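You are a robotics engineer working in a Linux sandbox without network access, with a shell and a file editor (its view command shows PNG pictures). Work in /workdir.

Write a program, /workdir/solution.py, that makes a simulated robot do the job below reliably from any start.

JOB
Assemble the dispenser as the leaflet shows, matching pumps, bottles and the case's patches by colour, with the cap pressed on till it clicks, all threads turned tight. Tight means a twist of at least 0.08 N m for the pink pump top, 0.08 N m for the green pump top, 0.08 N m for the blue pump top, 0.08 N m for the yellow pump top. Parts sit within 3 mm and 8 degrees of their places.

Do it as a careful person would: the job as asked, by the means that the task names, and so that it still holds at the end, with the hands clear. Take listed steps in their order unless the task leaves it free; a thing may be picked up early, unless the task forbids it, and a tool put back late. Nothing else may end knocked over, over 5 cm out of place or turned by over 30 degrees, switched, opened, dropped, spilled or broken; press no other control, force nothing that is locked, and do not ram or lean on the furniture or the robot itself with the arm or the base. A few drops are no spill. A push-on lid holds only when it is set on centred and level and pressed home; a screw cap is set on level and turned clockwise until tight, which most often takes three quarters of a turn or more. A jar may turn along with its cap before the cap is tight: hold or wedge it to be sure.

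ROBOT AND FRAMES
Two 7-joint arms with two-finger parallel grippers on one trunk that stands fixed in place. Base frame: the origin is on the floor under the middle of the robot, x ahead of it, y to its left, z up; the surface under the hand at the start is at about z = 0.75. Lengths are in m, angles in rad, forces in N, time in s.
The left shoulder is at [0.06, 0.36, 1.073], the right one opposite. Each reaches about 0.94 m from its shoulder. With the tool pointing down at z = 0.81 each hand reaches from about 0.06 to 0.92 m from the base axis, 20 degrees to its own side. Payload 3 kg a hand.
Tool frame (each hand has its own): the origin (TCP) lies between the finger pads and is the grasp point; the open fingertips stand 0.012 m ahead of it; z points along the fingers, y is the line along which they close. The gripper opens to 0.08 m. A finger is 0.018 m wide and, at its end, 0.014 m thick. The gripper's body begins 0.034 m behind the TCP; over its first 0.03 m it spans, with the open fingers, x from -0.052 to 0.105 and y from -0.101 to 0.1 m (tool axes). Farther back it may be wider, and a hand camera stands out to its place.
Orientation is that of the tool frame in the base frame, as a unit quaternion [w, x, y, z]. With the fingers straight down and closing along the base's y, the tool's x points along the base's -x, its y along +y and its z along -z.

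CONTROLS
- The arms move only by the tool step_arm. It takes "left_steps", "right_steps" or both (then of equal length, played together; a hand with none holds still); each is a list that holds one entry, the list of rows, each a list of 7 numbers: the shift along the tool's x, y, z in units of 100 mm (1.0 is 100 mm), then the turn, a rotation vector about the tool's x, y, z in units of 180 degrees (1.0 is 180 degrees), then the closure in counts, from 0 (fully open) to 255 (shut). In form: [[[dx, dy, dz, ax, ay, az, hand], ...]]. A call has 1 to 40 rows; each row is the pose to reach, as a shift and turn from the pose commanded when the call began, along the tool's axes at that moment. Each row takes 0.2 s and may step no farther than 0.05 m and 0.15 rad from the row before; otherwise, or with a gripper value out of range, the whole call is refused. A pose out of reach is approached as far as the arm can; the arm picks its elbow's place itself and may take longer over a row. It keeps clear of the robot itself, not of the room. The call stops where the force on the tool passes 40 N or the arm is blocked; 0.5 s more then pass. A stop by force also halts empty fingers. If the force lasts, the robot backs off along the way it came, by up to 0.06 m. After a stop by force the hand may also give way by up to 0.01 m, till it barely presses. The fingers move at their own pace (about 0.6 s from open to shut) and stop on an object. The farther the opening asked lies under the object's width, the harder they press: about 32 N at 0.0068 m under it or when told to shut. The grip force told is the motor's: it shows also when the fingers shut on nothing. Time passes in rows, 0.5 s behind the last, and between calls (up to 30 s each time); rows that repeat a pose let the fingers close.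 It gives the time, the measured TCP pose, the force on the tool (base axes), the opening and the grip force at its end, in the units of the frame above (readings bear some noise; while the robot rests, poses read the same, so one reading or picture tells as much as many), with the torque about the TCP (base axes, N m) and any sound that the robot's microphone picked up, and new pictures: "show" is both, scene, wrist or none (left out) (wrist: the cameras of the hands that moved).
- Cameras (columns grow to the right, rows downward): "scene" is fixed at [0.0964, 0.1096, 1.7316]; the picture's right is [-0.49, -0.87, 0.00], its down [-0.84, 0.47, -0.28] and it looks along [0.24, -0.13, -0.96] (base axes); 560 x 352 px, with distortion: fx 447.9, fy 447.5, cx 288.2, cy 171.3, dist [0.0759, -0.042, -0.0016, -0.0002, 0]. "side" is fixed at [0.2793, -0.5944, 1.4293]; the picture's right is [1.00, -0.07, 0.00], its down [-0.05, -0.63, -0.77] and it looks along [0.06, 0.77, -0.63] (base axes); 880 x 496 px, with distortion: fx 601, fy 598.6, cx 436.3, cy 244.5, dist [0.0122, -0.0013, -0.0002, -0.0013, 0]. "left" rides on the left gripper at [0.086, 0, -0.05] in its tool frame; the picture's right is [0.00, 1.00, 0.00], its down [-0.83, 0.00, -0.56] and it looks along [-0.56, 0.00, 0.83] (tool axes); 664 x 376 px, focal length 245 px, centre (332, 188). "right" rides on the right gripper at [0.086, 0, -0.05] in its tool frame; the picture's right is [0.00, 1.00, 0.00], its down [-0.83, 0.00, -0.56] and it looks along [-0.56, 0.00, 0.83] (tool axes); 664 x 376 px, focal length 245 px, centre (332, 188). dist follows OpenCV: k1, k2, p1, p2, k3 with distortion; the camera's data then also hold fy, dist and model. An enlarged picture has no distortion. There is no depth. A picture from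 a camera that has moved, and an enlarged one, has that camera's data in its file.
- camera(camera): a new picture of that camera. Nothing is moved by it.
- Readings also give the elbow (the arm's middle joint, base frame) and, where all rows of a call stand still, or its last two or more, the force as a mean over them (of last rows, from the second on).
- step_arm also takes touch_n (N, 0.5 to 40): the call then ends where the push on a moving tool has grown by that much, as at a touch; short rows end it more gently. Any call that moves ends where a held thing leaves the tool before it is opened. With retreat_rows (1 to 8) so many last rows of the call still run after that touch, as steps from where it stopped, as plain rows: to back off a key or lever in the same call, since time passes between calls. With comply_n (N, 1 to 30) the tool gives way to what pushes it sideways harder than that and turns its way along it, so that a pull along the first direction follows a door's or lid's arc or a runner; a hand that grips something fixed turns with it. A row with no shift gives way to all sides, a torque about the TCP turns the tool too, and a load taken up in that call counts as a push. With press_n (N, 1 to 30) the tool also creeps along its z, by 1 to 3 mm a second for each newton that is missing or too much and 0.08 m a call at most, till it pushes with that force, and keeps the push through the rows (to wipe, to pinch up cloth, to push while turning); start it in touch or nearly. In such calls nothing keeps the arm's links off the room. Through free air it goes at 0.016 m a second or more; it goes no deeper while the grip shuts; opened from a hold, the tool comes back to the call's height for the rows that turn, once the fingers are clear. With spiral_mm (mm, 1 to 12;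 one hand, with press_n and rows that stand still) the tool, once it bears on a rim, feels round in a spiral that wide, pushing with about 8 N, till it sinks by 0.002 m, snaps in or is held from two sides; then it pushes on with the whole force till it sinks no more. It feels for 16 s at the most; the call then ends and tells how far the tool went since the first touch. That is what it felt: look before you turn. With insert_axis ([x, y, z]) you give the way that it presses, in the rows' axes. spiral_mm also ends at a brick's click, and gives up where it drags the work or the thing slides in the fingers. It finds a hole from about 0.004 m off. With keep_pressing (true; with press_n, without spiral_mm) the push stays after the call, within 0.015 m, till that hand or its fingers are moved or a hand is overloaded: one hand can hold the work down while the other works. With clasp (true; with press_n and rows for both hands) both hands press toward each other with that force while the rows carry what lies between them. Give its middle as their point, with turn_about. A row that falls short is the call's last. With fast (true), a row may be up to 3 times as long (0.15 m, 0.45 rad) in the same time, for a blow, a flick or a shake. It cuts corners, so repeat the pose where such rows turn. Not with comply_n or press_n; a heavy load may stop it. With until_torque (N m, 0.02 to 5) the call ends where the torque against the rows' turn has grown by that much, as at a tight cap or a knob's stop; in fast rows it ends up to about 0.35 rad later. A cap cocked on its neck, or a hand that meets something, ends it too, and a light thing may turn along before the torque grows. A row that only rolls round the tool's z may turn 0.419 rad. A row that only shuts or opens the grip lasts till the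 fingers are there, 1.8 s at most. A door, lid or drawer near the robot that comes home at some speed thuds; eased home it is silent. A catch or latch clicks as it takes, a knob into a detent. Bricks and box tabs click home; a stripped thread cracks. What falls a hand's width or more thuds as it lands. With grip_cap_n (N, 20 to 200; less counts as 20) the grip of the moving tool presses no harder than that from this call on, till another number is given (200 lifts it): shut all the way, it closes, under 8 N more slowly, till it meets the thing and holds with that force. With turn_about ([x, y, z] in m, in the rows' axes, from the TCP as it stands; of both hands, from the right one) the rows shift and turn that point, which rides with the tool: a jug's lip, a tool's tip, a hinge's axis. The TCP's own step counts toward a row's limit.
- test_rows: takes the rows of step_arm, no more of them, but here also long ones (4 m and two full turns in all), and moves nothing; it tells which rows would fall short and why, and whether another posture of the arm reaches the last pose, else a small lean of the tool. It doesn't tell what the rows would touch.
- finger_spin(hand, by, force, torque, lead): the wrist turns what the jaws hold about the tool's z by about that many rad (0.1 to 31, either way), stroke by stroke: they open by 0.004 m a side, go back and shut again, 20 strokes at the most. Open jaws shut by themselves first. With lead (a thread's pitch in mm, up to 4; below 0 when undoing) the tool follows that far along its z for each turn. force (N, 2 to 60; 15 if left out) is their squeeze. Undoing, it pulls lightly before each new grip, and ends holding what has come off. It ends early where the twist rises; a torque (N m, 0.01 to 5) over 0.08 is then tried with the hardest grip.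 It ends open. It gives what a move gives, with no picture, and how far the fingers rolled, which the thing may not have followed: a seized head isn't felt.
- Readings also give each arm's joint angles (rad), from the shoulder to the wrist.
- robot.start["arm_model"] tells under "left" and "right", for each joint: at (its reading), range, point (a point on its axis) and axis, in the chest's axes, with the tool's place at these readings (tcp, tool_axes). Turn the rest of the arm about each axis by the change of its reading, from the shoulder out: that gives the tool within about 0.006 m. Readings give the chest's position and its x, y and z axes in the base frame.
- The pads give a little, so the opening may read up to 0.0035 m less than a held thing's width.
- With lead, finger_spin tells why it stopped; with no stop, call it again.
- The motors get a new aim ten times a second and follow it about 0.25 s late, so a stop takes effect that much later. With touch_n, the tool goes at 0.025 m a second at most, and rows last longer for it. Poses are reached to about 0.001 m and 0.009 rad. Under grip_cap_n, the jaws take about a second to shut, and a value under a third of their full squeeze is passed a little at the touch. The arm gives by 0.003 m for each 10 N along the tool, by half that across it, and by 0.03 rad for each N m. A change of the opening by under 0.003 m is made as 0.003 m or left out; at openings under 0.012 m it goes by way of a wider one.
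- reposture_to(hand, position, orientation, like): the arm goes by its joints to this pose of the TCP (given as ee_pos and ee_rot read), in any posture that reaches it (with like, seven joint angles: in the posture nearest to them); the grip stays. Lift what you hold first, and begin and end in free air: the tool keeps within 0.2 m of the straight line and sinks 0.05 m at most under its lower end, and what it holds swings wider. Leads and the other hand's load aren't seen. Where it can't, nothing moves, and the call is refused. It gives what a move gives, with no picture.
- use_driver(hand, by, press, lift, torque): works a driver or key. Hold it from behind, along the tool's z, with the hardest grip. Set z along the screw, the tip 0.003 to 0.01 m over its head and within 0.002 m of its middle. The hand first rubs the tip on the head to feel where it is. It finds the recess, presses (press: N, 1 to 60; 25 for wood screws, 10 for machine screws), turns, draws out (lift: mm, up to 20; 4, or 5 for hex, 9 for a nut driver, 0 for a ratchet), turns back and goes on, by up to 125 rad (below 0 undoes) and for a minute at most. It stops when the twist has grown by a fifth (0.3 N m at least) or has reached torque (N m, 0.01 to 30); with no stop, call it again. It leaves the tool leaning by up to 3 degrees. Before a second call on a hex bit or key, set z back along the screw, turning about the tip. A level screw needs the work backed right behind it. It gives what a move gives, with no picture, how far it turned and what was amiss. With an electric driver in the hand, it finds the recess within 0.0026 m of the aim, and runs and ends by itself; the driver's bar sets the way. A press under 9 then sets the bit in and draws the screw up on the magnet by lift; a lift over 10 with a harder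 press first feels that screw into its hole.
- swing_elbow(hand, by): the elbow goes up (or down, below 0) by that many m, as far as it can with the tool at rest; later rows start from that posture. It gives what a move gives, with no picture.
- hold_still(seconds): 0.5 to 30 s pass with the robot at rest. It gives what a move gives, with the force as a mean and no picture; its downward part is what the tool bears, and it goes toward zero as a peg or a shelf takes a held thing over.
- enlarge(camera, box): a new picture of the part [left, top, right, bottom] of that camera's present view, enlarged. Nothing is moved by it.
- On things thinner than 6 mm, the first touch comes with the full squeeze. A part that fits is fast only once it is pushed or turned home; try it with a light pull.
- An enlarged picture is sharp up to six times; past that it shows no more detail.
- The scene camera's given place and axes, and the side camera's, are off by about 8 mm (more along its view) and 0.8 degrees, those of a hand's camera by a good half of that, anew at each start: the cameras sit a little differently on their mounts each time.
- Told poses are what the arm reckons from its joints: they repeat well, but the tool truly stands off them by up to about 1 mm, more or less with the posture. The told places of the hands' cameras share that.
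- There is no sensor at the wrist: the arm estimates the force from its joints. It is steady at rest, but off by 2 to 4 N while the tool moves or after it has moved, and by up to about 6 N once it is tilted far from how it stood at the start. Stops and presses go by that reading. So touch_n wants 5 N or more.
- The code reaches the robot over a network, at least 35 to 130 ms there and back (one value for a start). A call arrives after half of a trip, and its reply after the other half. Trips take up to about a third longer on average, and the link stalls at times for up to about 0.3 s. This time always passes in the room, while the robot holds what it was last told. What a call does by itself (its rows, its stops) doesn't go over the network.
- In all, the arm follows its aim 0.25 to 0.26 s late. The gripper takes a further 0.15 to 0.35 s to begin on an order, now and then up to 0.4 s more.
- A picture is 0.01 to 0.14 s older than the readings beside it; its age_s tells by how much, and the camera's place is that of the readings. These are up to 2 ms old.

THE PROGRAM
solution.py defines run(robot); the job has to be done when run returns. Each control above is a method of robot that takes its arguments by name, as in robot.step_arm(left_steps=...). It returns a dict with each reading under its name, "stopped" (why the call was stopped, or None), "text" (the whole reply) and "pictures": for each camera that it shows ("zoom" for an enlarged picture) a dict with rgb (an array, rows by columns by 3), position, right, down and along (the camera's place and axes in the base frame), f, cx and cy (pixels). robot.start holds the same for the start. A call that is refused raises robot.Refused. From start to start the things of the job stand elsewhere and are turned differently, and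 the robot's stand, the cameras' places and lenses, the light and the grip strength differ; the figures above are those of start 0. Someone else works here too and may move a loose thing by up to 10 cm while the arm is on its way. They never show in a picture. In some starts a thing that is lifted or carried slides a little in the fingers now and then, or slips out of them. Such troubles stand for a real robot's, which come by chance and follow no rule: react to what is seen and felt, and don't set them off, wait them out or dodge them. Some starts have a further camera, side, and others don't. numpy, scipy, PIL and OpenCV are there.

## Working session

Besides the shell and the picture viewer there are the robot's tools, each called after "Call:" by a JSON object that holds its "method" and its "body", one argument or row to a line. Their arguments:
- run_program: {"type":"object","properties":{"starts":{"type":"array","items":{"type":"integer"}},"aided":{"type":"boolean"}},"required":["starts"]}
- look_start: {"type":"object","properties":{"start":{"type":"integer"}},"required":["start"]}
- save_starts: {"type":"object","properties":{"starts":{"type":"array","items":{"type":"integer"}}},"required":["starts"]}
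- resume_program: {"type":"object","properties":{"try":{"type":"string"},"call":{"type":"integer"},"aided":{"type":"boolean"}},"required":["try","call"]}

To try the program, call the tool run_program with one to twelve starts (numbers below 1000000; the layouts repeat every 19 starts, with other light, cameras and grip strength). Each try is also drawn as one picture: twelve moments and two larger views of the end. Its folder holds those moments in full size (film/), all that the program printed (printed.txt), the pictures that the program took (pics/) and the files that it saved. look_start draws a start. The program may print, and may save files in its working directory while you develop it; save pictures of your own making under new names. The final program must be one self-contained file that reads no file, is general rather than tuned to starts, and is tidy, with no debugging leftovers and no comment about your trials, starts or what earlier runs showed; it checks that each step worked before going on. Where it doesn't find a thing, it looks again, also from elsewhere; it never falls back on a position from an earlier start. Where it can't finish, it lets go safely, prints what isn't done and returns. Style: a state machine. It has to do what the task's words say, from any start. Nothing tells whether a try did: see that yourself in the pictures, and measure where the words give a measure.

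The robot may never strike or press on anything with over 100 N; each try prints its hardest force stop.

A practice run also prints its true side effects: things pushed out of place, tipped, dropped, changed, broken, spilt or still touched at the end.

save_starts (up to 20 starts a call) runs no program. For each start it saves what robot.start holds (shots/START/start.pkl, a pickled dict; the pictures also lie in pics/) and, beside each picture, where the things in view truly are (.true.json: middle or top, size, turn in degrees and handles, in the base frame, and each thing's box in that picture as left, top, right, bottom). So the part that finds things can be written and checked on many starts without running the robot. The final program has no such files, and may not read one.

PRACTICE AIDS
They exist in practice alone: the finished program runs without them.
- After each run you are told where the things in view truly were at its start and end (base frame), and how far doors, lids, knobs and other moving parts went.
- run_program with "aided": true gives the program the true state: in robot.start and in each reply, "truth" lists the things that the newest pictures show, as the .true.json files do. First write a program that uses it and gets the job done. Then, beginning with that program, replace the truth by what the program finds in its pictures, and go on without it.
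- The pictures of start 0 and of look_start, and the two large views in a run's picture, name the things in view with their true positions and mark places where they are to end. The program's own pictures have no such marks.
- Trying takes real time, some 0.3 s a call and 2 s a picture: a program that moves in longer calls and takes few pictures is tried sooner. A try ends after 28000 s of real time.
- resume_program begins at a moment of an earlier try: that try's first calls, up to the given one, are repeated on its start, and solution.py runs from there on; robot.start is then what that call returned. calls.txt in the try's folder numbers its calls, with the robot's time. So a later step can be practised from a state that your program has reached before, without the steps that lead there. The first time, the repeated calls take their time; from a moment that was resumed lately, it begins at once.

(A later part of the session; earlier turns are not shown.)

Call:
{"method": "run_program", "body": {
  "starts": [248,253,259,265,250,272,291,247,252,255],
  "aided": true
}}

```text
start 248: the program ran to its end; ended at 650 s after 344 calls; force stops 0; side effects: none; picture: runs/030_start248/film.png
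truly, at the start (base frame, m): dispenser case middle [0.464, -0.026, 0.78], turned -87.0 degrees; pink travel bottle middle [0.512, 0.146, 0.806], turned 127.0 degrees; green travel bottle middle [0.472, 0.368, 0.762], turned 2.0 degrees; blue travel bottle middle [0.509, 0.076, 0.806], turned -152.0 degrees; yellow travel bottle middle [0.48, 0.207, 0.806], turned -90.0 degrees; pink pump top middle [0.489, -0.173, 0.819], turned -92.0 degrees; green pump top middle [0.486, -0.281, 0.819], turned -92.0 degrees; blue pump top middle [0.491, -0.119, 0.819], turned -92.0 degrees; yellow pump top middle [0.488, -0.227, 0.819], turned -92.0 degrees; dispenser cap middle [0.367, 0.214, 0.796], turned 76.0 degrees; pump rack middle [0.489, -0.2, 0.794], turned -92.0 degrees; dispenser leaflet middle [0.659, -0.109, 0.883], turned -90.0 degrees; hand soap pump middle [0.826, -0.186, 0.937], slid to -0.0 (shut 0.0, open 0.013); bottle board middle [0.44, 0.18, 0.763], turned -90.0 degrees; crumpled tissue middle [0.722, 0.319, 0.757], its own corners [[0.655, 0.332, 0.76], [0.708, 0.255, 0.758], [0.788, 0.299, 0.756], [0.753, 0.386, 0.755]], 74% lying open; right desk drawer middle [0.49, -0.003, 0.649], slid to 0.0 (shut 0.0, open 0.35)
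truly, at the end (base frame, m): dispenser case middle [0.462, -0.026, 0.78], turned -85.0 degrees; pink travel bottle middle [0.448, -0.014, 0.797], turned 5.0 degrees; green travel bottle middle [0.451, -0.04, 0.797], turned -175.0 degrees; blue travel bottle middle [0.477, -0.037, 0.797], turned -175.0 degrees; yellow travel bottle middle [0.475, -0.012, 0.797], turned -85.0 degrees; pink pump top middle [0.448, -0.014, 0.813], turned -88.0 degrees; green pump top middle [0.45, -0.04, 0.813], turned -83.0 degrees; blue pump top middle [0.476, -0.037, 0.813], turned -82.0 degrees; yellow pump top middle [0.474, -0.012, 0.813], turned -91.0 degrees; dispenser cap middle [0.462, -0.026, 0.835], turned 95.0 degrees; dispenser leaflet middle [0.659, -0.109, 0.883], turned -90.0 degrees; pump rack middle [0.489, -0.2, 0.794], turned -91.0 degrees; bottle board middle [0.439, 0.18, 0.763], turned -91.0 degrees; right desk drawer middle [0.49, -0.003, 0.649], slid to 0.0 (shut 0.0, open 0.35); hand soap pump middle [0.826, -0.186, 0.937], slid to -0.0 (shut 0.0, open 0.013); pointed cap middle [0.826, -0.065, 0.841], turned -90.0 degrees
truly, parts that move: hand soap pump slides from 0 (shut) to 13 (open) mm: -0 at the start, -0 to -0 on the way, -0 at the end; right desk drawer slides from 0 (shut) to 350 (open) mm: 0 at the start, 0 to 0 on the way, 0 at the end; left desk drawer slides from 0 (shut) to 350 (open) mm: 0 at the start, 0 to 0 on the way, 0 at the end
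[340]       HEARD snap call 340
[344] The dispenser is assembled.
[344] END calls 344 t=650 r=1133

start 253: the program ran to its end; ended at 615 s after 329 calls; force stops 0; side effects: none; picture: runs/030_start253/film.png
truly, at the start (base frame, m): dispenser case middle [0.73, 0.0, 0.78], turned -116.0 degrees; pink travel bottle middle [0.723, 0.153, 0.806], turned -85.0 degrees; green travel bottle middle [0.668, 0.356, 0.762], turned 149.0 degrees; blue travel bottle middle [0.728, 0.099, 0.806], turned -85.0 degrees; yellow travel bottle middle [0.718, 0.207, 0.806], turned -85.0 degrees; pink pump top middle [0.716, -0.162, 0.819], turned -96.0 degrees; green pump top middle [0.705, -0.27, 0.819], turned -96.0 degrees; blue pump top middle [0.721, -0.109, 0.819], turned -96.0 degrees; yellow pump top middle [0.71, -0.216, 0.819], turned -96.0 degrees; dispenser cap middle [0.66, 0.138, 0.796], turned 114.0 degrees; pump rack middle [0.713, -0.189, 0.794], turned -96.0 degrees; bottle board middle [0.681, 0.176, 0.763], turned -85.0 degrees; dispenser leaflet middle [0.912, 0.0, 0.883], turned -90.0 degrees; right desk drawer middle [0.74, -0.003, 0.649], slid to 0.0 (shut 0.0, open 0.35)
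truly, at the end (base frame, m): dispenser case middle [0.733, 0.001, 0.78], turned -118.0 degrees; pink travel bottle middle [0.728, 0.019, 0.797], turned -28.0 degrees; green travel bottle middle [0.715, -0.005, 0.797], turned -28.0 degrees; blue travel bottle middle [0.738, -0.016, 0.797], turned 62.0 degrees; yellow travel bottle middle [0.75, 0.006, 0.797], turned 151.0 degrees; pink pump top middle [0.727, 0.019, 0.813], turned -117.0 degrees; green pump top middle [0.715, -0.005, 0.813], turned -119.0 degrees; blue pump top middle [0.738, -0.016, 0.813], turned -120.0 degrees; yellow pump top middle [0.75, 0.006, 0.813], turned -116.0 degrees; dispenser cap middle [0.733, 0.001, 0.835], turned 62.0 degrees; dispenser leaflet middle [0.912, 0.0, 0.883], turned -90.0 degrees; pump rack middle [0.713, -0.19, 0.794], turned -96.0 degrees; bottle board middle [0.678, 0.178, 0.763], turned -89.0 degrees; right desk drawer middle [0.74, -0.003, 0.649], slid to 0.0 (shut 0.0, open 0.35); pointed cap middle [1.077, -0.065, 0.841], turned -90.0 degrees; hand soap pump middle [1.076, -0.186, 0.937], slid to -0.0 (shut 0.0, open 0.013)
truly, parts that move: right desk drawer slides from 0 (shut) to 350 (open) mm: 0 at the start, 0 to 0 on the way, 0 at the end; hand soap pump slides from 0 (shut) to 13 (open) mm: -0 at the start, -0 to -0 on the way, -0 at the end
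[325]       HEARD snap call 325
[329] The dispenser is assembled.
[329] END calls 329 t=615 r=1069

start 259: the program ran to its end; ended at 612 s after 331 calls; force stops 0; side effects: none; picture: runs/030_start259/film.png
truly, at the start (base frame, m): dispenser case middle [0.545, 0.078, 0.78], turned -90.0 degrees; pink travel bottle middle [0.517, 0.229, 0.806], turned -96.0 degrees; green travel bottle middle [0.602, 0.41, 0.762], turned -27.0 degrees; blue travel bottle middle [0.511, 0.175, 0.806], turned -96.0 degrees; yellow travel bottle middle [0.523, 0.282, 0.806], turned -96.0 degrees; pink pump top middle [0.493, -0.073, 0.819], turned -101.0 degrees; green pump top middle [0.473, -0.179, 0.819], turned -101.0 degrees; blue pump top middle [0.503, -0.02, 0.819], turned -101.0 degrees; yellow pump top middle [0.483, -0.126, 0.819], turned -101.0 degrees; dispenser cap middle [0.426, 0.372, 0.793], turned 146.0 degrees; pump rack middle [0.489, -0.099, 0.794], turned -101.0 degrees; dispenser leaflet middle [0.689, -0.006, 0.883], turned -91.0 degrees; hand soap pump middle [0.876, -0.086, 0.937], slid to -0.0 (shut 0.0, open 0.013); bottle board middle [0.48, 0.26, 0.763], turned -96.0 degrees; crumpled tissue middle [0.772, 0.419, 0.757], its own corners [[0.705, 0.432, 0.76], [0.758, 0.355, 0.758], [0.838, 0.399, 0.756], [0.803, 0.486, 0.755]], 74% lying open; right desk drawer middle [0.54, 0.097, 0.649], slid to 0.0 (shut 0.0, open 0.35)
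truly, at the end (base frame, m): dispenser case middle [0.545, 0.076, 0.78], turned -93.0 degrees; pink travel bottle middle [0.533, 0.09, 0.797], turned -94.0 degrees; green travel bottle middle [0.531, 0.064, 0.797], turned 177.0 degrees; blue travel bottle middle [0.557, 0.063, 0.797], turned -94.0 degrees; yellow travel bottle middle [0.559, 0.088, 0.797], turned -93.0 degrees; pink pump top middle [0.532, 0.09, 0.813], turned -95.0 degrees; green pump top middle [0.531, 0.064, 0.813], turned -95.0 degrees; blue pump top middle [0.557, 0.063, 0.813], turned -93.0 degrees; yellow pump top middle [0.559, 0.088, 0.813], turned -93.0 degrees; dispenser cap middle [0.545, 0.076, 0.835], turned 177.0 degrees; dispenser leaflet middle [0.689, -0.006, 0.883], turned -91.0 degrees; pump rack middle [0.489, -0.1, 0.794], turned -101.0 degrees; bottle board middle [0.48, 0.263, 0.763], turned -101.0 degrees; right desk drawer middle [0.54, 0.097, 0.649], slid to 0.0 (shut 0.0, open 0.35); hand soap pump middle [0.876, -0.086, 0.937], slid to -0.0 (shut 0.0, open 0.013); hand soap bottle collar middle [0.884, -0.093, 0.836], turned -132.0 degrees
truly, parts that move: hand soap pump slides from 0 (shut) to 13 (open) mm: -0 at the start, -0 to -0 on the way, -0 at the end; right desk drawer slides from 0 (shut) to 350 (open) mm: 0 at the start, 0 to 0 on the way, 0 at the end; laptop lid turns from 0 (shut) to 135 (open) degrees: -0 at the start, -0 to -0 on the way, -0 at the end
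[326]       HEARD snap call 326
[331] The dispenser is assembled.
[331] END calls 331 t=612 r=1018

start 265: the program ran to its end; ended at 755 s after 402 calls; force stops 0; side effects: none; picture: runs/030_start265/film.png
truly, at the start (base frame, m): dispenser case middle [0.528, 0.118, 0.78], turned -93.0 degrees; pink travel bottle middle [0.523, 0.264, 0.806], turned -91.0 degrees; green travel bottle middle [0.526, 0.372, 0.806], turned -91.0 degrees; blue travel bottle middle [0.479, 0.125, 0.762], turned -15.0 degrees; yellow travel bottle middle [0.525, 0.318, 0.806], turned -91.0 degrees; pink pump top middle [0.507, -0.068, 0.819], turned -101.0 degrees; green pump top middle [0.487, -0.174, 0.819], turned -101.0 degrees; blue pump top middle [0.517, -0.015, 0.819], turned -101.0 degrees; yellow pump top middle [0.497, -0.121, 0.819], turned -101.0 degrees; dispenser cap middle [0.422, 0.219, 0.796], turned -124.0 degrees; bottle board middle [0.484, 0.292, 0.763], turned -91.0 degrees; hand soap pump middle [0.876, -0.086, 0.937], slid to -0.0 (shut 0.0, open 0.013); hand soap bottle collar middle [0.884, -0.093, 0.836], turned -132.0 degrees; dispenser leaflet middle [0.701, 0.098, 0.883], turned -93.0 degrees; hand soap bottle middle [0.884, -0.093, 0.828], turned -132.0 degrees; pump rack middle [0.502, -0.095, 0.794], turned -101.0 degrees
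truly, at the end (base frame, m): dispenser case middle [0.53, 0.119, 0.78], turned -92.0 degrees; pink travel bottle middle [0.517, 0.132, 0.797], turned -92.0 degrees; green travel bottle middle [0.516, 0.107, 0.797], turned -92.0 degrees; blue travel bottle middle [0.542, 0.105, 0.797], turned 88.0 degrees; yellow travel bottle middle [0.543, 0.131, 0.797], turned -92.0 degrees; pink pump top middle [0.517, 0.132, 0.813], turned -88.0 degrees; green pump top middle [0.516, 0.107, 0.813], turned -92.0 degrees; blue pump top middle [0.542, 0.105, 0.813], turned -91.0 degrees; yellow pump top middle [0.543, 0.131, 0.813], turned -88.0 degrees; dispenser cap middle [0.53, 0.119, 0.835], turned -92.0 degrees; dispenser leaflet middle [0.701, 0.098, 0.883], turned -93.0 degrees; bottle board middle [0.485, 0.292, 0.763], turned -92.0 degrees; pump rack middle [0.502, -0.093, 0.794], turned -100.0 degrees; right desk drawer middle [0.54, 0.097, 0.649], slid to 0.0 (shut 0.0, open 0.35); hand soap pump middle [0.876, -0.086, 0.937], slid to -0.0 (shut 0.0, open 0.013); round cap middle [0.884, 0.0, 0.829], turned -82.0 degrees
truly, parts that move: hand soap pump slides from 0 (shut) to 13 (open) mm: -0 at the start, -0 to -0 on the way, -0 at the end; right desk drawer slides from 0 (shut) to 350 (open) mm: 0 at the start, 0 to 0 on the way, 0 at the end; left desk drawer slides from 0 (shut) to 350 (open) mm: 0 at the start, 0 to 0 on the way, 0 at the end
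[102] Setback (move the blue bottle): there is no way to get at the blue bottle
[130] Setback (move the blue bottle): the left arm was stopped: stopped in row 5 (left hand): the held thing left the tool; the commanded pose is now the me
[398]       HEARD snap call 398
[402] The dispenser is assembled.
[402] END calls 402 t=754 r=1200

start 250: the program ran to its end; ended at 608 s after 335 calls; force stops 0; side effects: none; picture: runs/030_start250/film.png
truly, at the start (base frame, m): dispenser case middle [0.489, -0.058, 0.78], turned -107.0 degrees; pink travel bottle middle [0.495, 0.086, 0.806], turned -89.0 degrees; green travel bottle middle [0.426, 0.285, 0.762], turned 135.0 degrees; blue travel bottle middle [0.496, 0.032, 0.806], turned -89.0 degrees; yellow travel bottle middle [0.494, 0.14, 0.806], turned -89.0 degrees; pink pump top middle [0.436, -0.207, 0.819], turned -87.0 degrees; green pump top middle [0.441, -0.315, 0.819], turned -87.0 degrees; blue pump top middle [0.434, -0.153, 0.819], turned -87.0 degrees; yellow pump top middle [0.439, -0.261, 0.819], turned -87.0 degrees; dispenser cap middle [0.404, 0.085, 0.796], turned -13.0 degrees; hand soap pump middle [0.826, -0.236, 0.937], slid to -0.0 (shut 0.0, open 0.013); crumpled tissue middle [0.722, 0.269, 0.757], its own corners [[0.655, 0.282, 0.76], [0.708, 0.205, 0.758], [0.788, 0.249, 0.756], [0.753, 0.336, 0.755]], 74% lying open; hand soap bottle collar middle [0.834, -0.243, 0.836], turned -132.0 degrees; dispenser leaflet middle [0.654, -0.062, 0.883], turned -91.0 degrees; pump rack middle [0.438, -0.234, 0.794], turned -87.0 degrees; USB plug middle [0.866, 0.196, 0.758], turned 82.0 degrees
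truly, at the end (base frame, m): dispenser case middle [0.491, -0.061, 0.78], turned -109.0 degrees; pink travel bottle middle [0.483, -0.044, 0.797], turned -19.0 degrees; green travel bottle middle [0.474, -0.069, 0.797], turned -19.0 degrees; blue travel bottle middle [0.498, -0.077, 0.797], turned -19.0 degrees; yellow travel bottle middle [0.507, -0.052, 0.797], turned -19.0 degrees; pink pump top middle [0.483, -0.044, 0.813], turned -116.0 degrees; green pump top middle [0.474, -0.069, 0.813], turned -108.0 degrees; blue pump top middle [0.498, -0.077, 0.813], turned -111.0 degrees; yellow pump top middle [0.507, -0.052, 0.813], turned -111.0 degrees; dispenser cap middle [0.491, -0.061, 0.835], turned -19.0 degrees; dispenser leaflet middle [0.654, -0.062, 0.883], turned -91.0 degrees; pump rack middle [0.439, -0.233, 0.794], turned -88.0 degrees; bottle board middle [0.453, 0.113, 0.763], turned -89.0 degrees; right desk drawer middle [0.49, -0.053, 0.649], slid to 0.0 (shut 0.0, open 0.35); hand soap pump middle [0.826, -0.236, 0.937], slid to -0.0 (shut 0.0, open 0.013); hand soap bottle collar middle [0.834, -0.243, 0.836], turned -132.0 degrees
truly, parts that move: hand soap pump slides from 0 (shut) to 13 (open) mm: -0 at the start, -0 to -0 on the way, -0 at the end; right desk drawer slides from 0 (shut) to 350 (open) mm: 0 at the start, 0 to 0 on the way, 0 at the end; left desk drawer slides from 0 (shut) to 350 (open) mm: 0 at the start, 0 to 0 on the way, 0 at the end
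[331]       HEARD snap call 331
[335] The dispenser is assembled.
[335] END calls 335 t=608 r=1076

start 272: the program ran to its end; ended at 616 s after 328 calls; force stops 0; side effects: none; picture: runs/030_start272/film.png
truly, at the start (base frame, m): dispenser case middle [0.73, 0.0, 0.78], turned -116.0 degrees; pink travel bottle middle [0.723, 0.153, 0.806], turned -85.0 degrees; green travel bottle middle [0.668, 0.356, 0.762], turned 149.0 degrees; blue travel bottle middle [0.728, 0.099, 0.806], turned -85.0 degrees; yellow travel bottle middle [0.719, 0.206, 0.806], turned -85.0 degrees; pink pump top middle [0.716, -0.162, 0.819], turned -96.0 degrees; green pump top middle [0.705, -0.27, 0.819], turned -96.0 degrees; blue pump top middle [0.721, -0.109, 0.819], turned -96.0 degrees; yellow pump top middle [0.71, -0.216, 0.819], turned -96.0 degrees; dispenser cap middle [0.66, 0.138, 0.796], turned 114.0 degrees; pump rack middle [0.713, -0.189, 0.794], turned -96.0 degrees; bottle board middle [0.681, 0.176, 0.763], turned -85.0 degrees
truly, at the end (base frame, m): dispenser case middle [0.727, 0.002, 0.78], turned -118.0 degrees; pink travel bottle middle [0.722, 0.02, 0.797], turned -28.0 degrees; green travel bottle middle [0.71, -0.003, 0.797], turned -28.0 degrees; blue travel bottle middle [0.732, -0.015, 0.797], turned 62.0 degrees; yellow travel bottle middle [0.745, 0.008, 0.797], turned 152.0 degrees; pink pump top middle [0.721, 0.021, 0.813], turned -120.0 degrees; green pump top middle [0.71, -0.003, 0.813], turned -114.0 degrees; blue pump top middle [0.732, -0.015, 0.813], turned -121.0 degrees; yellow pump top middle [0.745, 0.008, 0.813], turned -124.0 degrees; dispenser cap middle [0.727, 0.002, 0.835], turned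 62.0 degrees; dispenser leaflet middle [0.912, 0.0, 0.883], turned -90.0 degrees; pump rack middle [0.713, -0.189, 0.794], turned -96.0 degrees; bottle board middle [0.679, 0.177, 0.763], turned -86.0 degrees; right desk drawer middle [0.74, -0.003, 0.649], slid to 0.0 (shut 0.0, open 0.35); hand soap pump middle [1.076, -0.186, 0.937], slid to -0.0 (shut 0.0, open 0.013); hand soap bottle collar middle [1.084, -0.193, 0.836], turned -132.0 degrees
truly, parts that move: right desk drawer slides from 0 (shut) to 350 (open) mm: 0 at the start, 0 to 0 on the way, 0 at the end; hand soap pump slides from 0 (shut) to 13 (open) mm: -0 at the start, -0 to -0 on the way, -0 at the end; left desk drawer slides from 0 (shut) to 350 (open) mm: 0 at the start, 0 to 0 on the way, 0 at the end
[324]       HEARD snap call 324
[328] The dispenser is assembled.
[328] END calls 328 t=616 r=1045

start 291: the program ran to its end; ended at 598 s after 295 calls; force stops 0; side effects: none; picture: runs/030_start291/film.png
truly, at the start (base frame, m): dispenser case middle [0.73, 0.0, 0.78], turned -116.0 degrees; pink travel bottle middle [0.723, 0.153, 0.806], turned -85.0 degrees; green travel bottle middle [0.668, 0.356, 0.762], turned 149.0 degrees; blue travel bottle middle [0.728, 0.099, 0.806], turned -85.0 degrees; yellow travel bottle middle [0.719, 0.206, 0.806], turned -85.0 degrees; pink pump top middle [0.716, -0.162, 0.819], turned -96.0 degrees; green pump top middle [0.705, -0.27, 0.819], turned -96.0 degrees; blue pump top middle [0.721, -0.109, 0.819], turned -96.0 degrees; yellow pump top middle [0.71, -0.216, 0.819], turned -96.0 degrees; dispenser cap middle [0.66, 0.138, 0.796], turned 114.0 degrees; pump rack middle [0.713, -0.189, 0.794], turned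 -96.0 degrees; bottle board middle [0.681, 0.176, 0.763], turned -85.0 degrees
truly, at the end (base frame, m): dispenser case middle [0.734, 0.002, 0.78], turned -115.0 degrees; pink travel bottle middle [0.728, 0.019, 0.797], turned -25.0 degrees; green travel bottle middle [0.717, -0.004, 0.797], turned -25.0 degrees; blue travel bottle middle [0.741, -0.015, 0.797], turned 65.0 degrees; yellow travel bottle middle [0.751, 0.008, 0.797], turned 157.0 degrees; pink pump top middle [0.728, 0.019, 0.813], turned -117.0 degrees; green pump top middle [0.717, -0.004, 0.813], turned -106.0 degrees; blue pump top middle [0.74, -0.015, 0.813], turned -119.0 degrees; yellow pump top middle [0.751, 0.008, 0.813], turned -122.0 degrees; dispenser cap middle [0.734, 0.002, 0.835], turned 65.0 degrees; dispenser leaflet middle [0.912, 0.0, 0.883], turned -90.0 degrees; pump rack middle [0.713, -0.189, 0.794], turned -96.0 degrees; bottle board middle [0.679, 0.176, 0.763], turned -86.0 degrees; right desk drawer middle [0.74, -0.003, 0.649], slid to 0.0 (shut 0.0, open 0.35); pointed cap middle [1.076, -0.065, 0.841], turned -90.0 degrees; hand soap pump middle [1.076, -0.186, 0.937], slid to -0.0 (shut 0.0, open 0.013)
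truly, parts that move: right desk drawer slides from 0 (shut) to 350 (open) mm: 0 at the start, 0 to 0 on the way, 0 at the end; hand soap pump slides from 0 (shut) to 13 (open) mm: -0 at the start, -0 to -0 on the way, -0 at the end; left desk drawer slides from 0 (shut) to 350 (open) mm: 0 at the start, 0 to 0 on the way, 0 at the end
[291]       HEARD snap call 291
[295] The dispenser is assembled.
[295] END calls 295 t=598 r=1042

start 247: the program ran to its end; ended at 602 s after 313 calls; force stops 0; side effects: none; picture: runs/030_start247/film.png
truly, at the start (base frame, m): dispenser case middle [0.423, 0.054, 0.78], turned -96.0 degrees; pink travel bottle middle [0.406, 0.194, 0.806], turned -101.0 degrees; green travel bottle middle [0.426, 0.3, 0.806], turned -101.0 degrees; blue travel bottle middle [0.427, 0.125, 0.806], turned 100.0 degrees; yellow travel bottle middle [0.416, 0.247, 0.806], turned -101.0 degrees; pink pump top middle [0.379, -0.102, 0.819], turned -93.0 degrees; green pump top middle [0.374, -0.21, 0.819], turned -93.0 degrees; blue pump top middle [0.381, -0.048, 0.819], turned -93.0 degrees; yellow pump top middle [0.376, -0.156, 0.819], turned -93.0 degrees; dispenser cap middle [0.32, 0.217, 0.796], turned -120.0 degrees; hand soap pump middle [0.776, -0.136, 0.937], slid to -0.0 (shut 0.0, open 0.013); hand soap bottle collar middle [0.784, -0.143, 0.836], turned -132.0 degrees; hand soap bottle middle [0.784, -0.143, 0.828], turned -132.0 degrees; round cap middle [0.783, -0.05, 0.829], turned -82.0 degrees; pointed cap middle [0.777, -0.015, 0.841], turned -90.0 degrees; dispenser leaflet middle [0.596, 0.068, 0.883], turned -88.0 degrees
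truly, at the end (base frame, m): dispenser case middle [0.424, 0.053, 0.78], turned -97.0 degrees; pink travel bottle middle [0.413, 0.068, 0.797], turned -97.0 degrees; green travel bottle middle [0.41, 0.042, 0.797], turned -96.0 degrees; blue travel bottle middle [0.436, 0.038, 0.797], turned -7.0 degrees; yellow travel bottle middle [0.439, 0.065, 0.797], turned -97.0 degrees; pink pump top middle [0.412, 0.068, 0.813], turned -97.0 degrees; green pump top middle [0.409, 0.042, 0.813], turned -96.0 degrees; blue pump top middle [0.435, 0.038, 0.813], turned -99.0 degrees; yellow pump top middle [0.439, 0.065, 0.813], turned -99.0 degrees; dispenser cap middle [0.424, 0.053, 0.835], turned -97.0 degrees; dispenser leaflet middle [0.596, 0.068, 0.883], turned -88.0 degrees; pump rack middle [0.378, -0.129, 0.794], turned -93.0 degrees; bottle board middle [0.371, 0.228, 0.763], turned -101.0 degrees; right desk drawer middle [0.44, 0.047, 0.649], slid to 0.0 (shut 0.0, open 0.35); pointed cap middle [0.777, -0.015, 0.841], turned -90.0 degrees; hand soap pump middle [0.776, -0.136, 0.937], slid to -0.0 (shut 0.0, open 0.013)
truly, parts that move: hand soap pump slides from 0 (shut) to 13 (open) mm: -0 at the start, -0 to -0 on the way, -0 at the end; sprayer button slides from 0 (shut) to 4 (open) mm: -0 at the start, -0 to -0 on the way, -0 at the end; right desk drawer slides from 0 (shut) to 350 (open) mm: 0 at the start, 0 to 0 on the way, 0 at the end
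[309]       HEARD snap call 309
[313] The dispenser is assembled.
[313] END calls 313 t=602 r=1037

start 252: the program ran to its end; ended at 613 s after 326 calls; force stops 0; side effects: none; picture: runs/030_start252/film.png
truly, at the start (base frame, m): dispenser case middle [0.383, 0.093, 0.78], turned -104.0 degrees; pink travel bottle middle [0.386, 0.242, 0.806], turned -100.0 degrees; green travel bottle middle [0.445, 0.43, 0.762], turned -106.0 degrees; blue travel bottle middle [0.377, 0.188, 0.806], turned -100.0 degrees; yellow travel bottle middle [0.396, 0.295, 0.806], turned -100.0 degrees; pink pump top middle [0.353, -0.075, 0.819], turned -99.0 degrees; green pump top middle [0.337, -0.182, 0.819], turned -99.0 degrees; blue pump top middle [0.361, -0.022, 0.819], turned -99.0 degrees; yellow pump top middle [0.345, -0.129, 0.819], turned -99.0 degrees; dispenser cap middle [0.328, 0.366, 0.796], turned 169.0 degrees; hand soap pump middle [0.726, -0.086, 0.937], slid to -0.0 (shut 0.0, open 0.013); hand soap bottle collar middle [0.734, -0.093, 0.836], turned -132.0 degrees; hand soap bottle middle [0.734, -0.093, 0.828], turned -132.0 degrees; round cap middle [0.733, 0.001, 0.829], turned -82.0 degrees; dispenser leaflet middle [0.565, 0.09, 0.883], turned -90.0 degrees; crumpled tissue middle [0.622, 0.419, 0.757], its own corners [[0.555, 0.432, 0.76], [0.608, 0.355, 0.758], [0.688, 0.399, 0.756], [0.653, 0.486, 0.755]], 74% lying open
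truly, at the end (base frame, m): dispenser case middle [0.385, 0.089, 0.78], turned -102.0 degrees; pink travel bottle middle [0.375, 0.105, 0.797], turned -102.0 degrees; green travel bottle middle [0.37, 0.079, 0.797], turned -102.0 degrees; blue travel bottle middle [0.395, 0.074, 0.797], turned -102.0 degrees; yellow travel bottle middle [0.4, 0.099, 0.797], turned -102.0 degrees; pink pump top middle [0.374, 0.105, 0.813], turned -103.0 degrees; green pump top middle [0.369, 0.079, 0.813], turned -103.0 degrees; blue pump top middle [0.394, 0.074, 0.813], turned -104.0 degrees; yellow pump top middle [0.4, 0.099, 0.813], turned -103.0 degrees; dispenser cap middle [0.385, 0.089, 0.835], turned 168.0 degrees; dispenser leaflet middle [0.565, 0.09, 0.883], turned -90.0 degrees; pump rack middle [0.349, -0.102, 0.794], turned -99.0 degrees; bottle board middle [0.352, 0.275, 0.763], turned -101.0 degrees; right desk drawer middle [0.39, 0.097, 0.649], slid to 0.0 (shut 0.0, open 0.35); hand soap pump middle [0.726, -0.086, 0.937], slid to -0.0 (shut 0.0, open 0.013); hand soap bottle collar middle [0.734, -0.093, 0.836], turned -132.0 degrees
truly, parts that move: hand soap pump slides from 0 (shut) to 13 (open) mm: -0 at the start, -0 to -0 on the way, -0 at the end; sprayer button slides from 0 (shut) to 4 (open) mm: -0 at the start, -0 to -0 on the way, -0 at the end; right desk drawer slides from 0 (shut) to 350 (open) mm: 0 at the start, 0 to 0 on the way, 0 at the end; laptop lid turns from 0 (shut) to 135 (open) degrees: -0 at the start, -0 to -0 on the way, -0 at the end
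[322]       HEARD snap call 322
[326] The dispenser is assembled.
[326] END calls 326 t=613 r=1049

start 255: the program ran to its end; ended at 573 s after 304 calls; force stops 0; side effects: none; picture: runs/030_start255/film.png
truly, at the start (base frame, m): dispenser case middle [0.5, 0.042, 0.78], turned -103.0 degrees; pink travel bottle middle [0.474, 0.186, 0.806], turned -97.0 degrees; green travel bottle middle [0.471, 0.387, 0.762], turned 10.0 degrees; blue travel bottle middle [0.467, 0.132, 0.806], turned -97.0 degrees; yellow travel bottle middle [0.481, 0.239, 0.806], turned -97.0 degrees; pink pump top middle [0.425, -0.122, 0.819], turned -84.0 degrees; green pump top middle [0.436, -0.23, 0.819], turned -84.0 degrees; blue pump top middle [0.42, -0.068, 0.819], turned -84.0 degrees; yellow pump top middle [0.431, -0.176, 0.819], turned -84.0 degrees; dispenser cap middle [0.384, 0.3, 0.796], turned 48.0 degrees; hand soap pump middle [0.826, -0.136, 0.937], slid to -0.0 (shut 0.0, open 0.013); hand soap bottle collar middle [0.834, -0.143, 0.836], turned -132.0 degrees; hand soap bottle middle [0.834, -0.143, 0.828], turned -132.0 degrees; dispenser leaflet middle [0.654, 0.062, 0.883], turned -90.0 degrees; pump rack middle [0.428, -0.149, 0.794], turned -84.0 degrees; bottle board middle [0.438, 0.218, 0.763], turned -97.0 degrees
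truly, at the end (base frame, m): dispenser case middle [0.498, 0.043, 0.78], turned -101.0 degrees; pink travel bottle middle [0.488, 0.059, 0.797], turned -101.0 degrees; green travel bottle middle [0.483, 0.033, 0.797], turned 170.0 degrees; blue travel bottle middle [0.509, 0.029, 0.797], turned -101.0 degrees; yellow travel bottle middle [0.513, 0.054, 0.797], turned -101.0 degrees; pink pump top middle [0.488, 0.059, 0.813], turned -103.0 degrees; green pump top middle [0.483, 0.033, 0.813], turned -100.0 degrees; blue pump top middle [0.508, 0.029, 0.813], turned -107.0 degrees; yellow pump top middle [0.513, 0.054, 0.813], turned -103.0 degrees; dispenser cap middle [0.498, 0.043, 0.835], turned 79.0 degrees; dispenser leaflet middle [0.654, 0.062, 0.883], turned -90.0 degrees; pump rack middle [0.428, -0.149, 0.794], turned -84.0 degrees; bottle board middle [0.436, 0.219, 0.763], turned -98.0 degrees; right desk drawer middle [0.49, 0.047, 0.649], slid to 0.0 (shut 0.0, open 0.35); hand soap pump middle [0.826, -0.136, 0.937], slid to -0.0 (shut 0.0, open 0.013); hand soap bottle collar middle [0.834, -0.143, 0.836], turned -132.0 degrees
truly, parts that move: hand soap pump slides from 0 (shut) to 13 (open) mm: -0 at the start, -0 to -0 on the way, -0 at the end; right desk drawer slides from 0 (shut) to 350 (open) mm: 0 at the start, 0 to 0 on the way, 0 at the end; left desk drawer slides from 0 (shut) to 350 (open) mm: 0 at the start, 0 to 0 on the way, 0 at the end
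[300]       HEARD snap call 300
[304] The dispenser is assembled.
[304] END calls 304 t=573 r=1016
```

```bash
cd /workdir; cat dev/build.sh; wc dev/s[1-5].py; ls runs | tail -30
```

```text
#!/bin/bash
cd /workdir
if [ "$1" = final ]; then cat dev/s[1-5].py > solution.py; else cat dev/s[1-5].py dev/tail.py > solution.py; fi
python3 -c "import ast;ast.parse(open('solution.py').read())" && wc -l solution.py
   363   1865  14596 dev/s1.py
   389   2412  20542 dev/s2.py
   355   2238  19034 dev/s3.py
   377   2259  17721 dev/s4.py
   641   3336  31407 dev/s5.py
  2125  12110 103300 total
024_start217
024_start219
024_start220
024_start221
024_start227
024_start232
025_start248
025_start249
025_start250
025_start251
025_start253
025_start254
025_start256
025_start259
025_start261
025_start265
026_start253
027_start248
028_start248
029_start248
030_start247
030_start248
030_start250
030_start252
030_start253
030_start255
030_start259
030_start265
030_start272
030_start291
```

```bash
cd /workdir; grep -c . runs/030_*/trace.txt; grep -n "ease_in" runs/030_*/trace.txt | head -20; grep -n -i "setback\|no way" runs/030_*/trace.txt runs/030_*/printed.txt | head
```

```text
runs/030_start247/trace.txt:282
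runs/030_start248/trace.txt:314
runs/030_start250/trace.txt:296
runs/030_start252/trace.txt:294
runs/030_start253/trace.txt:302
runs/030_start255/trace.txt:279
runs/030_start259/trace.txt:295
runs/030_start265/trace.txt:364
runs/030_start272/trace.txt:298
runs/030_start291/trace.txt:277
runs/030_start247/trace.txt:57:[61 t=112 r=422] ease_in: move the yellow pump
runs/030_start247/trace.txt:111:[118 t=236 r=571] ease_in: move the blue pump
runs/030_start247/trace.txt:167:[183 t=358 r=729] ease_in: move the pink pump
runs/030_start247/trace.txt:221:[247 t=478 r=896] ease_in: move the green pump
runs/030_start248/trace.txt:75:[86 t=144 r=480] ease_in: move the yellow pump
runs/030_start248/trace.txt:128:[142 t=258 r=624] ease_in: move the blue pump
runs/030_start248/trace.txt:181:[200 t=376 r=790] ease_in: move the pink pump
runs/030_start248/trace.txt:253:[281 t=529 r=993] ease_in: move the green pump
runs/030_start250/trace.txt:38:[43 t=81 r=403] ease_in: move the yellow pump
runs/030_start250/trace.txt:91:[100 t=190 r=536] ease_in: move the blue pump
runs/030_start250/trace.txt:144:[159 t=301 r=690] ease_in: move the pink pump
runs/030_start250/trace.txt:233:[264 t=478 r=927] ease_in: move the green pump
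runs/030_start252/trace.txt:38:[44 t=88 r=374] ease_in: move the yellow pump
runs/030_start252/trace.txt:91:[99 t=202 r=513] ease_in: move the blue pump
runs/030_start252/trace.txt:144:[158 t=315 r=664] ease_in: move the pink pump
runs/030_start252/trace.txt:233:[260 t=488 r=903] ease_in: move the green pump
runs/030_start253/trace.txt:39:[44 t=84 r=389] ease_in: move the yellow pump
runs/030_start253/trace.txt:94:[103 t=201 r=527] ease_in: move the blue pump
runs/030_start253/trace.txt:148:[163 t=317 r=682] ease_in: move the pink pump
runs/030_start253/trace.txt:223:[246 t=467 r=893] ease_in: move the green pump
runs/030_start265/trace.txt:101:Setback (move the blue bottle): there is no way to get at the blue bottle
runs/030_start265/trace.txt:124:Setback (move the blue bottle): the left arm was stopped: stopped in row 5 (left hand): the held thing left the tool; the commanded pose is now the measured one
runs/030_start265/printed.txt:1:[102] Setback (move the blue bottle): there is no way to get at the blue bottle
runs/030_start265/printed.txt:2:[130] Setback (move the blue bottle): the left arm was stopped: stopped in row 5 (left hand): the held thing left the tool; the commanded pose is now the me
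```

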